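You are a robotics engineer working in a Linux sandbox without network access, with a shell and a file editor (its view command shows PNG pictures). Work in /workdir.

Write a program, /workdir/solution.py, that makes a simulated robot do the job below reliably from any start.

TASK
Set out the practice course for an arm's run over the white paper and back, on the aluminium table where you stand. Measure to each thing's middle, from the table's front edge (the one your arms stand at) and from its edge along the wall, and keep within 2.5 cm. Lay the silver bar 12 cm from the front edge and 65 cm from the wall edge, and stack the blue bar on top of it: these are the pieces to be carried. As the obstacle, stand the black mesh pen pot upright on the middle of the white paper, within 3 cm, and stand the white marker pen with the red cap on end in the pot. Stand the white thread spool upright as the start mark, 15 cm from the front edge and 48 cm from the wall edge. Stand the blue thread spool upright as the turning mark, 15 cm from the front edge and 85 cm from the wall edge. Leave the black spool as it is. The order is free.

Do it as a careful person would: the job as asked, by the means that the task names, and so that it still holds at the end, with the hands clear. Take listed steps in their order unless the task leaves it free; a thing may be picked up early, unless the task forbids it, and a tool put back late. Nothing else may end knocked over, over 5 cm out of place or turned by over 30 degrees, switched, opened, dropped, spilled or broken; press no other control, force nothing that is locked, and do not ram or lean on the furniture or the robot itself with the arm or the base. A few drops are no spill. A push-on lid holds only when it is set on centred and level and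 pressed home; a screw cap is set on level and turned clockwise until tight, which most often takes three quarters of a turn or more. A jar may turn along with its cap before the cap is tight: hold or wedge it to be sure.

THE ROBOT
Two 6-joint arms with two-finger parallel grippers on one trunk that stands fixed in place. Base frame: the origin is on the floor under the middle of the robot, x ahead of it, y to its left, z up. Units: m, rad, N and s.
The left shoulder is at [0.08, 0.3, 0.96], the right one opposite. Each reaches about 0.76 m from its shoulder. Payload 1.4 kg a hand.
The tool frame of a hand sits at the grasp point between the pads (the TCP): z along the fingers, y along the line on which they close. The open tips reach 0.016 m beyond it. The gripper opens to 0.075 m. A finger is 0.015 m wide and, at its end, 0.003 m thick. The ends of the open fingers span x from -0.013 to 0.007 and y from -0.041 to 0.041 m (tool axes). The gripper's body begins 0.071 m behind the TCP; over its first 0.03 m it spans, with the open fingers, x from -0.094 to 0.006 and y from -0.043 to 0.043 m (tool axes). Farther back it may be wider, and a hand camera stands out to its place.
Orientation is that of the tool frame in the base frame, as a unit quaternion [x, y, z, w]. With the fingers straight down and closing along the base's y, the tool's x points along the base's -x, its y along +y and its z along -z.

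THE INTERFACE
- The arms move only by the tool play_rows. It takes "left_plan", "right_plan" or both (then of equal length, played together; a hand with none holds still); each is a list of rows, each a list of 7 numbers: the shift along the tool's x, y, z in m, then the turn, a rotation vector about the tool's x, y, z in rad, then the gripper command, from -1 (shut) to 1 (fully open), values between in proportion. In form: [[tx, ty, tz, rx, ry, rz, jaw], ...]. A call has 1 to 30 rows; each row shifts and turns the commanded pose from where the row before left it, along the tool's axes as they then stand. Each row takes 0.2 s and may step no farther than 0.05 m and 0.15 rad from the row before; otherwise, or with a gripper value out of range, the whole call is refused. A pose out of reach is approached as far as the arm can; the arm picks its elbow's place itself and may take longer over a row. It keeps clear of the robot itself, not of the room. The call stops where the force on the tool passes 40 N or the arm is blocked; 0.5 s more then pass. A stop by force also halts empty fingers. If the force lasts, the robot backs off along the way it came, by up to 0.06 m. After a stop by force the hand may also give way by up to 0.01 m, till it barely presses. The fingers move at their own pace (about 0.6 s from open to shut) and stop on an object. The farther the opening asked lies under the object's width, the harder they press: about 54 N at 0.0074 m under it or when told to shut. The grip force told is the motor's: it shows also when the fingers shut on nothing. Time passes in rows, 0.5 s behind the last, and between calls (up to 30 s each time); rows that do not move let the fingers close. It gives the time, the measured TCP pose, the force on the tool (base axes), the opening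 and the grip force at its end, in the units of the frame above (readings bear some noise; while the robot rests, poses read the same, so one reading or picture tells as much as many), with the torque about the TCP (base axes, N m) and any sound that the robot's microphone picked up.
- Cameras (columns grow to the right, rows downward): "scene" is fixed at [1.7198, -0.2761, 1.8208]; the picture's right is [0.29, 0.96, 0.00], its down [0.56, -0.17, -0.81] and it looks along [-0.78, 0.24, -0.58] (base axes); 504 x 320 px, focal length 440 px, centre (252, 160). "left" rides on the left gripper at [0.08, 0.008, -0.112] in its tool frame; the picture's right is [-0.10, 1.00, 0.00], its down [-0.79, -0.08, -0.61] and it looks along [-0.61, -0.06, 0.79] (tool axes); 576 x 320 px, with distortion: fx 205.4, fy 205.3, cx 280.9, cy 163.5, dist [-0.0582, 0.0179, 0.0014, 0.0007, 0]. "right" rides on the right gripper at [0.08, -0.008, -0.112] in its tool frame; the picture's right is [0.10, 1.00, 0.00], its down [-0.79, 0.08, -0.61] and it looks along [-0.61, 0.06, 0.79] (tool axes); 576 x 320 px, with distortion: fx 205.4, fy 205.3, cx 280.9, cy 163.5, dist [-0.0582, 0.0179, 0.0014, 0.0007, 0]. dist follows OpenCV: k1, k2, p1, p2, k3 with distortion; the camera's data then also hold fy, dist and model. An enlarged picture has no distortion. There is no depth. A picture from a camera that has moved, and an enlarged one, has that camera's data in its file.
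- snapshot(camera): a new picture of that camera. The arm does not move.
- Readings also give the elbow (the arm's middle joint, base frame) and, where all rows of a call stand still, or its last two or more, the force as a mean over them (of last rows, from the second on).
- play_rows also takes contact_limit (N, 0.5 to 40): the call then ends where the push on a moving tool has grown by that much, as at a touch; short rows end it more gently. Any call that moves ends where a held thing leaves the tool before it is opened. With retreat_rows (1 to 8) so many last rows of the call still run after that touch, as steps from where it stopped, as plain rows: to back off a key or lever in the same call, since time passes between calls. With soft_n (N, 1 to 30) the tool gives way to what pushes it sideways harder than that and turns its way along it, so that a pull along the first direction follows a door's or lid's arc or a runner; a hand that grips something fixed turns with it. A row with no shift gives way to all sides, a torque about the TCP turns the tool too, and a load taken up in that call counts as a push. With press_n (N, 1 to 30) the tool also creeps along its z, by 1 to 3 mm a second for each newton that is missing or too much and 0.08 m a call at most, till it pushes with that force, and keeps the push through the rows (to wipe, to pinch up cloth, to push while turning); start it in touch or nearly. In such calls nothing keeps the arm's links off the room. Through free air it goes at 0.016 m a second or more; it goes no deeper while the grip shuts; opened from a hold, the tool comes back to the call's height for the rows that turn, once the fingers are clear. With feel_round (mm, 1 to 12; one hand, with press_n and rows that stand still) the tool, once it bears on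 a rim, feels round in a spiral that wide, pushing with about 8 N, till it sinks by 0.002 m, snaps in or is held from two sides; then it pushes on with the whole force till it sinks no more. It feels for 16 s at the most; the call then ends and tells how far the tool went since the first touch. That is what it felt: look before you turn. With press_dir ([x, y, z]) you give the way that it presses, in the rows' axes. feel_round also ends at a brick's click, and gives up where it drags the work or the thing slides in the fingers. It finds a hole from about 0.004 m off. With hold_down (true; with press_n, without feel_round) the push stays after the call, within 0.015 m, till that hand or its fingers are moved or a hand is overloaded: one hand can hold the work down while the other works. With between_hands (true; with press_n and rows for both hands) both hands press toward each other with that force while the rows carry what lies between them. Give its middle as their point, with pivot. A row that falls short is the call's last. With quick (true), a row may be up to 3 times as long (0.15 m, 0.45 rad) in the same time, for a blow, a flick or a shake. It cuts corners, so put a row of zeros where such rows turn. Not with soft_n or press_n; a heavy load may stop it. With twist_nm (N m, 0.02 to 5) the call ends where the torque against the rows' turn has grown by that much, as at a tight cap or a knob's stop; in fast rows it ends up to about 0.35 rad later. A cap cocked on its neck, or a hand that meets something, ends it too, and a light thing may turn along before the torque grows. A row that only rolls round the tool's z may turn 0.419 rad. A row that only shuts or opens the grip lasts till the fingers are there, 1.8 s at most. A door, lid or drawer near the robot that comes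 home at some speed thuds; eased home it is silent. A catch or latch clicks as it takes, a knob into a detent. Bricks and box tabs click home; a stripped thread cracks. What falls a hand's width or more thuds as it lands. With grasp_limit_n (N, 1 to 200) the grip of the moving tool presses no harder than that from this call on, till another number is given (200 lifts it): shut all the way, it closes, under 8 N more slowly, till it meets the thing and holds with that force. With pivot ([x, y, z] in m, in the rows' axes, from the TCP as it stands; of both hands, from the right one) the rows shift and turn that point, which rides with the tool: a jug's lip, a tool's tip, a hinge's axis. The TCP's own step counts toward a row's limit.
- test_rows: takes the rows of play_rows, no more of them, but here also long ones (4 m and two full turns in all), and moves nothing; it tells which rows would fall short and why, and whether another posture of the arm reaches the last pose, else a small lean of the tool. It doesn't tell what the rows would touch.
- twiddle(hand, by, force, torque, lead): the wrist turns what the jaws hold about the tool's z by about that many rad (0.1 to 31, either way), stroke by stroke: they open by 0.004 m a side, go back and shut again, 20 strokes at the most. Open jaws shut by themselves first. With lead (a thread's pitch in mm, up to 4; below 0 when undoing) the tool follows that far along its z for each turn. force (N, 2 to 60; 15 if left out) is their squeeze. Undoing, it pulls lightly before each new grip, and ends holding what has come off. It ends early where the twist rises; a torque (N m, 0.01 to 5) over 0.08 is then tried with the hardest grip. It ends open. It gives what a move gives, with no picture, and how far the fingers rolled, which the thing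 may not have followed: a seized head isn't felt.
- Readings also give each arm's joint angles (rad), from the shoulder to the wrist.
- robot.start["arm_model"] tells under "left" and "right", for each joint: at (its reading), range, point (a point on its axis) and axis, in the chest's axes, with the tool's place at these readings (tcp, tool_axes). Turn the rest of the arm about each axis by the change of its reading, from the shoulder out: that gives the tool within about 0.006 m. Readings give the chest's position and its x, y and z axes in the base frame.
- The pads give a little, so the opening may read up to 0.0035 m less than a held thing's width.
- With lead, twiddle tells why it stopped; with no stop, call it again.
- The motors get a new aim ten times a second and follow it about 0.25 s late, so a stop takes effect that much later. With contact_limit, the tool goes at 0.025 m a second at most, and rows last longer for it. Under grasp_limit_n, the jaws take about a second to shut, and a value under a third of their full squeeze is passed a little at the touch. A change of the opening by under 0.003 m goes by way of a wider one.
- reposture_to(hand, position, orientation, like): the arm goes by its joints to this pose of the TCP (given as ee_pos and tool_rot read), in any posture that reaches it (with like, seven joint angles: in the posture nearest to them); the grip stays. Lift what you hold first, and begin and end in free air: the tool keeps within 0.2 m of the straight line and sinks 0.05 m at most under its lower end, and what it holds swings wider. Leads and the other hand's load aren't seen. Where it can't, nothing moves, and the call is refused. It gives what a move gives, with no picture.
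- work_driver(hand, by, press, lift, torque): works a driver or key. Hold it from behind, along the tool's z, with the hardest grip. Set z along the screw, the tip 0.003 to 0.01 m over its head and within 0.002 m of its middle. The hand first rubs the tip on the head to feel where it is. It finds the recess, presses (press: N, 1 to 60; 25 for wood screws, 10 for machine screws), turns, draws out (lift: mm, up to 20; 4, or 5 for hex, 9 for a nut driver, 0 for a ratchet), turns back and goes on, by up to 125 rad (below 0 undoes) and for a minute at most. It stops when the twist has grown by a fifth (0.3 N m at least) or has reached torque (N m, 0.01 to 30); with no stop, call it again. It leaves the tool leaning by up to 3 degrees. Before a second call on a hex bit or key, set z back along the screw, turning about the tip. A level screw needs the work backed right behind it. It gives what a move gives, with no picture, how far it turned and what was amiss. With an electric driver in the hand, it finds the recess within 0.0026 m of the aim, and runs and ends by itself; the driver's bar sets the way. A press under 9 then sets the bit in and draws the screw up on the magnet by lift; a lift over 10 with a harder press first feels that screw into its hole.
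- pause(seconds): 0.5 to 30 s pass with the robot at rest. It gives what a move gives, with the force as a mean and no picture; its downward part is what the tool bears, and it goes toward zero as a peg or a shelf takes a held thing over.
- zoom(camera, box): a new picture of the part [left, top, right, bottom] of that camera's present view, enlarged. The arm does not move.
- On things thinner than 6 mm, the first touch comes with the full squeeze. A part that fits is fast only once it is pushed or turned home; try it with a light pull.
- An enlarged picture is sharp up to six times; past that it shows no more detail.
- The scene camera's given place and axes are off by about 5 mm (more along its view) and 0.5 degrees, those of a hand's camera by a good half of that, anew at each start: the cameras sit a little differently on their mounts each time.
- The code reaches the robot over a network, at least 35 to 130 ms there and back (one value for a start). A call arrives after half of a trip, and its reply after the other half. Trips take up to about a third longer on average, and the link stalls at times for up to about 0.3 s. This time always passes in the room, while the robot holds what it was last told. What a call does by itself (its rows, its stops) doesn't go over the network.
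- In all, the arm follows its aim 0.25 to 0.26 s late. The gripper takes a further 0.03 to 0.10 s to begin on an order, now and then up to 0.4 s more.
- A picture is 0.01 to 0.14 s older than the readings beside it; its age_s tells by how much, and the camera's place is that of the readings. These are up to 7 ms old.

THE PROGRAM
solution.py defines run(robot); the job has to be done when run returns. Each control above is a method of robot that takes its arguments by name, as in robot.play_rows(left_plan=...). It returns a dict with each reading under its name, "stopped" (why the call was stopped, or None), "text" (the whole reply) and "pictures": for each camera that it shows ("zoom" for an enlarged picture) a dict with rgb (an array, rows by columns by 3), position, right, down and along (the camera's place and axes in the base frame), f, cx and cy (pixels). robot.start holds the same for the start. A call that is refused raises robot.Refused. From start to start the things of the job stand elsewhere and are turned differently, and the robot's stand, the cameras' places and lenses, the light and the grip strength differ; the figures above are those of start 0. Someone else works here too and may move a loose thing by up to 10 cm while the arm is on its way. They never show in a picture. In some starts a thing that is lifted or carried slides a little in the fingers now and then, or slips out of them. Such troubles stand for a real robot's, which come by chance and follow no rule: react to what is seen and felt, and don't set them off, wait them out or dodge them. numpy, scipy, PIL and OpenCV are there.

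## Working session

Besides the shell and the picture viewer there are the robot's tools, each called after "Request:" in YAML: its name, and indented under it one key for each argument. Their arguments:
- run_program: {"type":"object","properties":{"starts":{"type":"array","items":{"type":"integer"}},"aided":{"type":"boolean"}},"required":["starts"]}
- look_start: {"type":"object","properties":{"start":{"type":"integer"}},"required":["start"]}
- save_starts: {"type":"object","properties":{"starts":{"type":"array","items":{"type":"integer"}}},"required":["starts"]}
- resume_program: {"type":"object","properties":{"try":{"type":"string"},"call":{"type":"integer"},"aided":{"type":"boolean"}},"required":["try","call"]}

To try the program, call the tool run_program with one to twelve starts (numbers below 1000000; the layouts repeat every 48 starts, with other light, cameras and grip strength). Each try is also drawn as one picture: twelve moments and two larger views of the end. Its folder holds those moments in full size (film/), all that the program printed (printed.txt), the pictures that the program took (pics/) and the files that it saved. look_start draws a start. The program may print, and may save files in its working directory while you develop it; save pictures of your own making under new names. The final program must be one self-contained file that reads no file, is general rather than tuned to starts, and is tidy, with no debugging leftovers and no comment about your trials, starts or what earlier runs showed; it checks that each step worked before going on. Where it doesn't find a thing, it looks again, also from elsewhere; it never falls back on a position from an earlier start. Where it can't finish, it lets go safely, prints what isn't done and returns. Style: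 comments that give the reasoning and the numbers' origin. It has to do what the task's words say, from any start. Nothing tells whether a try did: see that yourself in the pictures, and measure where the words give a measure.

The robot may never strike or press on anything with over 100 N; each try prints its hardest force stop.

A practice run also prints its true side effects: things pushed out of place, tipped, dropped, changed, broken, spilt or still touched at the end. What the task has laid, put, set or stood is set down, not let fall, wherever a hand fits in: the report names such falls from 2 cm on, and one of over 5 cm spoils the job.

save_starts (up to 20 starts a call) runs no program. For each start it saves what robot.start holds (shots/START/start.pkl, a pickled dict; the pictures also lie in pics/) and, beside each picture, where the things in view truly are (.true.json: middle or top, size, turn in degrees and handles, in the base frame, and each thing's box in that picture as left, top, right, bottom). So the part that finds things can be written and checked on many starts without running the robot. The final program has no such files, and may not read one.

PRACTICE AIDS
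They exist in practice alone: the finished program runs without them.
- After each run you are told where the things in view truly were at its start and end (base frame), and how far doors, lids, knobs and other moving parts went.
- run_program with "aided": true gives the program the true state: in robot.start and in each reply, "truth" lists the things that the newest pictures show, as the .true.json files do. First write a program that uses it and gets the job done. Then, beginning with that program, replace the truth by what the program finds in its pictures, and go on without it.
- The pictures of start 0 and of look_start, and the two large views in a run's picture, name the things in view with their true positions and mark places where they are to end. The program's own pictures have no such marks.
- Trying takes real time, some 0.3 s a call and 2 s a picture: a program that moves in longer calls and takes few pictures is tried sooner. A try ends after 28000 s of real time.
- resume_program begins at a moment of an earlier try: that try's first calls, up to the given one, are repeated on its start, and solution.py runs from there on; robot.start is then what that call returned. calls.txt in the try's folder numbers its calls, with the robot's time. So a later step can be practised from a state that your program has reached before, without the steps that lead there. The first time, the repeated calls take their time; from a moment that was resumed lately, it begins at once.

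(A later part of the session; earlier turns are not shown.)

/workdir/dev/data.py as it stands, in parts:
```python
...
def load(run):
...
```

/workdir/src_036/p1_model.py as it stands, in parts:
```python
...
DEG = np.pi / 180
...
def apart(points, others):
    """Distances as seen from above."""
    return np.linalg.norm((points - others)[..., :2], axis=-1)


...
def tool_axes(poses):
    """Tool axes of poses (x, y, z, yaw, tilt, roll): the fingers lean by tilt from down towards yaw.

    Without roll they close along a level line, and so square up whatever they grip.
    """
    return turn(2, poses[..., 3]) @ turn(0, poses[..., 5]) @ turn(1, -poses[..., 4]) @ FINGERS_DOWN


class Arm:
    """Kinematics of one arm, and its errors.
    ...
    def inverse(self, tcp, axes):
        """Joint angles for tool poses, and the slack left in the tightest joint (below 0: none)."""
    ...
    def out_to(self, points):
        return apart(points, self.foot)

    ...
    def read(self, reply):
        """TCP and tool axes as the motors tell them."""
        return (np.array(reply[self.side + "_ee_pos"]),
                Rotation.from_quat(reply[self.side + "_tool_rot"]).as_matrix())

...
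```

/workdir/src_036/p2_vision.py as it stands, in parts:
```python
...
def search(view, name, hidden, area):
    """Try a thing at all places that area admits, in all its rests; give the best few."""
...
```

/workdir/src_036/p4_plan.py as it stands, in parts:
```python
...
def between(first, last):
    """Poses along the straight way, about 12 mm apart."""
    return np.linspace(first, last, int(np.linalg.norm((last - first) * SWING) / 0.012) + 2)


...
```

Request:
run_program:
  starts: [532,533,534,535,536,537]
  aided: true

```text
start 532: the program ran to its end; ended at 240 s after 175 calls; force stops 0; side effects: pen pot tipped; pen pot was dropped, not set down; pen pot was let fall 5 cm into its place; picture: runs/037_start532/film.png
truly, at the start (base frame, m): raw aluminium bar middle [0.679, 0.007, 0.863], turned -87.0 degrees; aluminium table top top [0.822, 0.046, 0.85], turned -90.0 degrees; finished anodised bar middle [0.558, 0.302, 0.862], turned 63.0 degrees; pen pot middle [0.724, -0.278, 0.899], turned 180.0 degrees; sheet of paper middle [0.668, 0.002, 0.85]; marker pen middle [0.396, 0.226, 0.859], turned -64.0 degrees; part-used thread spool middle [0.409, -0.186, 0.895], turned -156.0 degrees; part-used thread spool middle [0.476, -0.367, 0.895], turned -55.0 degrees; thread spool middle [0.597, 0.395, 0.895], turned -90.0 degrees; main switch middle [0.22, 0.48, 0.748], turned to 90.0 degrees (shut 0.0, open 90.0)
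truly, at the end (base frame, m): raw aluminium bar middle [0.679, 0.007, 0.863], turned -87.0 degrees; aluminium table top top [0.822, 0.046, 0.85], turned -90.0 degrees; finished anodised bar middle [0.558, 0.302, 0.862], turned 63.0 degrees; pen pot middle [0.835, -0.257, 0.89], turned -84.0 degrees; sheet of paper middle [0.668, 0.002, 0.85]; marker pen middle [0.396, 0.226, 0.859], turned -64.0 degrees; part-used thread spool middle [0.409, -0.186, 0.895], turned -156.0 degrees; part-used thread spool middle [0.476, -0.367, 0.895], turned -55.0 degrees; main switch middle [0.22, 0.48, 0.748], turned to 90.0 degrees (shut 0.0, open 90.0)
truly, parts that move: main switch turns from 0 (shut) to 90 (open) degrees: 90 at the start, 90 to 90 on the way, 90 at the end
Not in place: silver bar, blue bar, white spool, pot, blue spool, marker

start 533: the program ran to its end; ended at 166 s after 107 calls; force stops 0; side effects: pen pot tipped; pen pot was dropped, not set down; pen pot was let fall 4 cm into its place; picture: runs/037_start533/film.png
truly, at the start (base frame, m): raw aluminium bar middle [0.676, 0.01, 0.863], turned -87.0 degrees; aluminium table top top [0.822, 0.046, 0.85], turned -90.0 degrees; finished anodised bar middle [0.575, 0.304, 0.862], turned 111.0 degrees; pen pot middle [0.643, -0.212, 0.899], turned -178.0 degrees; sheet of paper middle [0.668, 0.002, 0.85]; marker pen middle [0.427, 0.14, 0.859], turned 58.0 degrees; part-used thread spool middle [0.423, -0.143, 0.895], turned -49.0 degrees; part-used thread spool middle [0.442, -0.267, 0.895], turned -46.0 degrees; thread spool middle [0.597, 0.395, 0.895], turned -90.0 degrees
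truly, at the end (base frame, m): raw aluminium bar middle [0.676, 0.01, 0.863], turned -87.0 degrees; aluminium table top top [0.822, 0.046, 0.85], turned -90.0 degrees; finished anodised bar middle [0.575, 0.304, 0.862], turned 111.0 degrees; pen pot middle [0.758, -0.195, 0.89], turned -85.0 degrees; sheet of paper middle [0.668, 0.002, 0.85]; marker pen middle [0.427, 0.14, 0.859], turned 58.0 degrees; part-used thread spool middle [0.423, -0.143, 0.895], turned -49.0 degrees; part-used thread spool middle [0.442, -0.267, 0.895], turned -46.0 degrees
truly, parts that move: main switch turns from 0 (shut) to 90 (open) degrees: 90 at the start, 90 to 90 on the way, 90 at the end
Not in place: silver bar, blue bar, white spool, pot, blue spool, marker

start 534: the program ran to its end; ended at 287 s after 217 calls; force stops 0; side effects: pen pot tipped; pen pot was let fall 5 cm into its place; picture: runs/037_start534/film.png
truly, at the start (base frame, m): raw aluminium bar middle [0.663, 0.104, 0.863], turned -88.0 degrees; aluminium table top top [0.822, 0.146, 0.85], turned -90.0 degrees; finished anodised bar middle [0.608, 0.304, 0.862], turned 141.0 degrees; pen pot middle [0.681, -0.122, 0.899], turned -6.0 degrees; sheet of paper middle [0.668, 0.102, 0.85]; marker pen middle [0.473, 0.206, 0.859], turned -91.0 degrees; part-used thread spool middle [0.411, -0.128, 0.895], turned 35.0 degrees; part-used thread spool middle [0.467, -0.346, 0.895], turned -102.0 degrees; computer plug middle [0.38, -0.55, 0.838], turned -90.0 degrees; thread spool middle [0.597, 0.495, 0.895], turned -90.0 degrees; power lead middle [0.586, -0.551, 0.836]; keyboard lead middle [0.624, -0.603, 0.82]
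truly, at the end (base frame, m): raw aluminium bar middle [0.663, 0.104, 0.863], turned -88.0 degrees; aluminium table top top [0.822, 0.146, 0.85], turned -90.0 degrees; finished anodised bar middle [0.608, 0.304, 0.862], turned 141.0 degrees; pen pot middle [0.784, -0.081, 0.89], turned 104.0 degrees; sheet of paper middle [0.668, 0.102, 0.85]; marker pen middle [0.473, 0.206, 0.859], turned -91.0 degrees; part-used thread spool middle [0.411, -0.128, 0.895], turned 35.0 degrees; part-used thread spool middle [0.467, -0.346, 0.895], turned -102.0 degrees
truly, parts that move: main switch turns from 0 (shut) to 90 (open) degrees: 90 at the start, 90 to 90 on the way, 90 at the end
Not in place: silver bar, blue bar, white spool, pot, blue spool, marker

start 535: the program ran to its end; ended at 179 s after 122 calls; force stops 0; side effects: pen pot tipped; pen pot was dropped, not set down; picture: runs/037_start535/film.png
truly, at the start (base frame, m): raw aluminium bar middle [0.676, 0.11, 0.863], turned -87.0 degrees; aluminium table top top [0.822, 0.146, 0.85], turned -90.0 degrees; finished anodised bar middle [0.628, 0.282, 0.862], turned 67.0 degrees; pen pot middle [0.566, -0.111, 0.899], turned 92.0 degrees; sheet of paper middle [0.668, 0.102, 0.85]; marker pen middle [0.496, 0.325, 0.859], turned 147.0 degrees; part-used thread spool middle [0.417, -0.093, 0.895], turned 95.0 degrees; part-used thread spool middle [0.473, -0.322, 0.895], turned 168.0 degrees; computer plug middle [0.38, -0.55, 0.838], turned -90.0 degrees; thread spool middle [0.597, 0.495, 0.895], turned -90.0 degrees; power lead middle [0.586, -0.551, 0.836]; keyboard lead middle [0.624, -0.603, 0.82]
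truly, at the end (base frame, m): raw aluminium bar middle [0.676, 0.11, 0.863], turned -87.0 degrees; aluminium table top top [0.822, 0.146, 0.85], turned -90.0 degrees; finished anodised bar middle [0.628, 0.282, 0.862], turned 67.0 degrees; pen pot middle [0.677, -0.081, 0.89], turned 108.0 degrees; sheet of paper middle [0.668, 0.102, 0.85]; marker pen middle [0.496, 0.325, 0.859], turned 147.0 degrees; part-used thread spool middle [0.417, -0.093, 0.895], turned 95.0 degrees; part-used thread spool middle [0.473, -0.322, 0.895], turned 168.0 degrees; thread spool middle [0.597, 0.495, 0.895], turned -90.0 degrees
truly, parts that move: main switch turns from 0 (shut) to 90 (open) degrees: 90 at the start, 90 to 90 on the way, 90 at the end
Not in place: silver bar, blue bar, white spool, pot, blue spool, marker

start 536: the program ran to its end; ended at 507 s after 400 calls; force stops 0; side effects: pen pot was let fall 5 cm into its place; picture: runs/037_start536/film.png
truly, at the start (base frame, m): raw aluminium bar middle [0.666, 0.099, 0.863], turned -87.0 degrees; aluminium table top top [0.822, 0.146, 0.85], turned -90.0 degrees; finished anodised bar middle [0.607, 0.369, 0.862], turned -19.0 degrees; pen pot middle [0.597, -0.18, 0.899], turned 0.0 degrees; sheet of paper middle [0.668, 0.102, 0.85]; marker pen middle [0.435, 0.181, 0.859], turned 158.0 degrees; part-used thread spool middle [0.396, -0.024, 0.895], turned -109.0 degrees; part-used thread spool middle [0.444, -0.297, 0.895], turned 43.0 degrees; thread spool middle [0.597, 0.495, 0.895], turned -90.0 degrees; power lead middle [0.586, -0.551, 0.836]; keyboard lead middle [0.624, -0.603, 0.82]
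truly, at the end (base frame, m): raw aluminium bar middle [0.666, 0.099, 0.863], turned -87.0 degrees; aluminium table top top [0.822, 0.146, 0.85], turned -90.0 degrees; finished anodised bar middle [0.607, 0.369, 0.862], turned -19.0 degrees; pen pot middle [0.623, -0.171, 0.899], turned -166.0 degrees; sheet of paper middle [0.668, 0.102, 0.85]; marker pen middle [0.435, 0.181, 0.859], turned 158.0 degrees; part-used thread spool middle [0.396, -0.024, 0.895], turned -109.0 degrees; part-used thread spool middle [0.444, -0.297, 0.895], turned 43.0 degrees
truly, parts that move: main switch turns from 0 (shut) to 90 (open) degrees: 90 at the start, 90 to 90 on the way, 90 at the end
Not in place: silver bar, blue bar, white spool, pot, blue spool, marker

start 537: the program ran to its end; ended at 101 s after 61 calls; force stops 0; side effects: pen pot tipped; picture: runs/037_start537/film.png
truly, at the start (base frame, m): raw aluminium bar middle [0.669, 0.098, 0.863], turned -87.0 degrees; aluminium table top top [0.822, 0.146, 0.85], turned -90.0 degrees; finished anodised bar middle [0.595, 0.355, 0.862], turned -77.0 degrees; pen pot middle [0.7, -0.131, 0.899], turned 107.0 degrees; sheet of paper middle [0.668, 0.102, 0.85]; marker pen middle [0.483, 0.167, 0.859], turned 19.0 degrees; part-used thread spool middle [0.405, -0.078, 0.895], turned -13.0 degrees; part-used thread spool middle [0.463, -0.167, 0.895], turned -42.0 degrees; computer plug middle [0.38, -0.55, 0.838], turned -90.0 degrees; thread spool middle [0.597, 0.495, 0.895], turned -90.0 degrees; power lead middle [0.586, -0.551, 0.836]; keyboard lead middle [0.624, -0.603, 0.82]
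truly, at the end (base frame, m): raw aluminium bar middle [0.669, 0.098, 0.863], turned -87.0 degrees; aluminium table top top [0.822, 0.146, 0.85], turned -90.0 degrees; finished anodised bar middle [0.595, 0.355, 0.862], turned -77.0 degrees; pen pot middle [0.801, -0.079, 0.89], turned 114.0 degrees; sheet of paper middle [0.668, 0.102, 0.85]; marker pen middle [0.483, 0.167, 0.859], turned 19.0 degrees; part-used thread spool middle [0.405, -0.078, 0.895], turned -13.0 degrees; part-used thread spool middle [0.463, -0.167, 0.895], turned -42.0 degrees
truly, parts that move: main switch turns from 0 (shut) to 90 (open) degrees: 90 at the start, 90 to 90 on the way, 90 at the end
Not in place: silver bar, blue bar, white spool, pot, blue spool, marker
```

```bash
cd /workdir; for s in 532 533 534 535 536 537; do echo "== $s"; grep "#DROP\|#END\|#hitch\|no move" runs/037_start$s/dbg.txt | cut -c1-130; done; diff -r src src_036 && echo "src = src_036"
```

```text
== 532
#DROP h16 open w6.2 foot [0.864, 0.965] tilt 2 -> 0 moved 12
#DROP h30 open w8.1 foot [0.881, 0.989] tilt 6 -> 0 moved 14
#DROP h47 open w9.0 foot [0.896, 1.001] tilt 5 -> 0 moved 11
#DROP h16 open w8.0 foot [0.868, 0.97] tilt 2 -> 0 moved 15
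#DROP h30 open w7.1 foot [0.877, 0.979] tilt 2 -> 0 moved 27
#DROP h47 open w6.5 foot [0.897, 1.004] tilt 6 -> 90 moved 108
#END 90
== 533
#DROP h16 open w7.4 foot [0.863, 0.964] tilt 2 -> 0 moved 5
#DROP h30 open w5.8 foot [0.873, 0.983] tilt 7 -> 0 moved 15
#DROP h47 open w6.2 foot [0.894, 1.002] tilt 6 -> 90 moved 108
#END 90
== 534
#DROP h16 open w6.0 foot [0.862, 0.963] tilt 2 -> 0 moved 14
#hitch the right arm was stopped: stopped in row 1 (right hand): the held thing left the tool; the commanded pose is now the measu
#hitch the right arm was stopped: stopped in row 8 (right hand): the held thing left the tool; the commanded pose is now the measu
#DROP h16 open w6.8 foot [0.867, 0.97] tilt 3 -> 0 moved 10
#DROP h30 open w6.9 foot [0.882, 0.986] tilt 3 -> 0 moved 14
#DROP h47 open w6.2 foot [0.894, 1.003] tilt 6 -> 0 moved 15
#DROP h16 open w7.2 foot [0.857, 0.96] tilt 3 -> 0 moved 8
#DROP h30 open w6.7 foot [0.884, 0.989] tilt 4 -> 0 moved 5
#DROP h47 open w7.5 foot [0.894, 1.001] tilt 5 -> 90 moved 112
#END 90
== 535
#DROP h47 open w4.7 foot [0.895, 1.001] tilt 5 -> 0 moved 8
#DROP h16 open w4.5 foot [0.864, 0.969] tilt 4 -> 0 moved 3
#DROP h30 open w5.9 foot [0.88, 0.984] tilt 4 -> 0 moved 18
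#DROP h47 open w5.2 foot [0.894, 1.003] tilt 6 -> 90 moved 110
#END 90
== 536
#DROP h47 open w5.8 foot [0.893, 0.999] tilt 6 -> 0 moved 22
#DROP h16 open w5.8 foot [0.863, 0.964] tilt 2 -> 0 moved 4
#DROP h30 open w6.4 foot [0.877, 0.981] tilt 3 -> 0 moved 19
#DROP h47 open w6.3 foot [0.895, 1.004] tilt 5 -> 0 moved 32
#DROP h16 open w6.6 foot [0.869, 0.973] tilt 3 -> 0 moved 3
#DROP h30 open w6.0 foot [0.882, 0.987] tilt 4 -> 0 moved 15
#DROP h47 open w5.4 foot [0.897, 1.003] tilt 6 -> 0 moved 38
#DROP h16 open w6.3 foot [0.866, 0.968] tilt 3 -> 0 moved 2
#DROP h30 open w5.4 foot [0.882, 0.987] tilt 4 -> 0 moved 22
#hitch the fingers closed to 0.000 m on the pot
#DROP h16 open w5.4 foot [0.869, 0.974] tilt 4 -> 0 moved 2
#DROP h30 open w4.7 foot [0.88, 0.987] tilt 5 -> 0 moved 1
#DROP h47 open w5.7 foot [0.893, 1.001] tilt 5 -> 0 moved 31
#DROP h16 open w5.4 foot [0.865, 0.967] tilt 3 -> 0 moved 5
#DROP h30 open w6.6 foot [0.879, 0.984] tilt 4 -> 0 moved 17
#DROP h47 open w6.0 foot [0.896, 1.002] tilt 6 -> 0 moved 9
#DROP h16 open w5.3 foot [0.868, 0.973] tilt 4 -> 0 moved 5
#DROP h30 open w6.5 foot [0.882, 0.985] tilt 3 -> 0 moved 24
== 537
#DROP h47 open w7.4 foot [0.896, 1.003] tilt 7 -> 90 moved 111
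#END 90
src = src_036
```

```bash
cd /workdir; cat > dev/t54.py <<'E'
exec(open('/workdir/dev/rl.py').read())
import re
MODEL=pickle.load(open('/workdir/shots/0/start.pkl','rb'))['arm_model']
A={s[0]:Arm(s,MODEL[s]) for s in('left','right')}
rx=re.compile(r'#(\d+) ([lr]) go \[([^\]]*)\] y(-?\d+) t(-?\d+) r(-?\d+) err\(ahead,side,up\)\[([^\]]*)\] \[([^\]]*)\] F\[([^\]]*)\] w([\d.]+) g(\d+)')
D=[]
for f in sorted(glob.glob(sys.argv[1]+'/dbg.txt')):
    mv=None; prev=None; first=True
    for l in open(f):
        if ' MOVE ' in l: mv=re.search(r'(left|right) ([a-z ]+)\(',l)[2]; prev=None; first=True
        m=rx.search(l)
        if m and mv and int(m[11])>20:
            g=np.r_[np.array(m[3].split(),float),np.array([m[4],m[5],m[6]],float)*DEG]; e=np.array(m[7].split(),float); a=A[m[2]]
            if prev is not None and apart(g[:3],prev[:3])>.04 and (first or len(sys.argv)>2):
                line=between(prev,g); q=a.inverse(line[:,:3],tool_axes(line))[0][:,1]
                D.append((mv,a.out_to(g[:3]),np.degrees(q[-1]-q.min()),e[2],np.hypot(*e[:2]))); first=False
            prev=g
        if 'PEEK above' in l: mv=None
for n in sorted({d[0] for d in D}):
    X=np.array([d[1:] for d in D if d[0]==n])
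    for tag,k in (('out',X[:,1]>2),('between',(X[:,1]<=2)&(X[:,1]>.2)),('in',X[:,1]<=.2)):
        if k.any(): print(f"{n:8}{tag:8} n{k.sum():3} r {X[k,0].mean():.2f} up mm {X[k,2].mean():5.1f} sd {X[k,2].std():4.1f} [{X[k,2].min():.0f},{X[k,2].max():.0f}] deg {np.degrees(X[k,2]/1000/(X[k,0]-.02)).mean():.2f} horiz {X[k,3].mean():.1f}")
E
python3 dev/t54.py 'runs/03[0-2]*'
```

```text
blue ba out      n  9 r 0.45 up mm  10.4 sd  2.8 [6,16] deg 1.38 horiz 1.8
blue ba between  n  5 r 0.45 up mm   4.0 sd  2.4 [1,7] deg 0.56 horiz 4.0
blue ba in       n 36 r 0.44 up mm  -0.9 sd  3.3 [-8,4] deg -0.13 horiz 3.7
blue sp out      n 29 r 0.46 up mm   8.7 sd  1.9 [5,13] deg 1.12 horiz 3.1
blue sp between  n  3 r 0.42 up mm   5.3 sd  1.9 [3,8] deg 0.76 horiz 3.2
blue sp in       n  4 r 0.46 up mm   1.2 sd  0.7 [0,2] deg 0.16 horiz 2.2
marker  out      n 39 r 0.49 up mm   9.2 sd  5.7 [-11,17] deg 1.12 horiz 3.7
marker  between  n  4 r 0.43 up mm   3.9 sd  2.0 [1,6] deg 0.53 horiz 2.3
marker  in       n 31 r 0.45 up mm   0.3 sd  3.5 [-7,6] deg 0.03 horiz 2.7
pot     out      n 29 r 0.70 up mm  18.6 sd  5.2 [8,35] deg 1.57 horiz 4.3
pot     between  n  3 r 0.66 up mm   2.0 sd  3.2 [-2,5] deg 0.17 horiz 2.5
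pot     in       n  9 r 0.61 up mm  -2.6 sd  2.4 [-7,2] deg -0.27 horiz 4.0
silver  out      n  1 r 0.55 up mm  17.5 sd  0.0 [18,18] deg 1.90 horiz 5.3
silver  in       n 36 r 0.44 up mm  -2.1 sd  2.5 [-11,1] deg -0.28 horiz 3.5
white s out      n 11 r 0.57 up mm  10.4 sd  7.1 [1,27] deg 1.07 horiz 4.9
white s between  n  1 r 0.50 up mm   6.7 sd  0.0 [7,7] deg 0.80 horiz 4.1
white s in       n 24 r 0.47 up mm  -0.3 sd  3.9 [-14,5] deg -0.02 horiz 2.2
```

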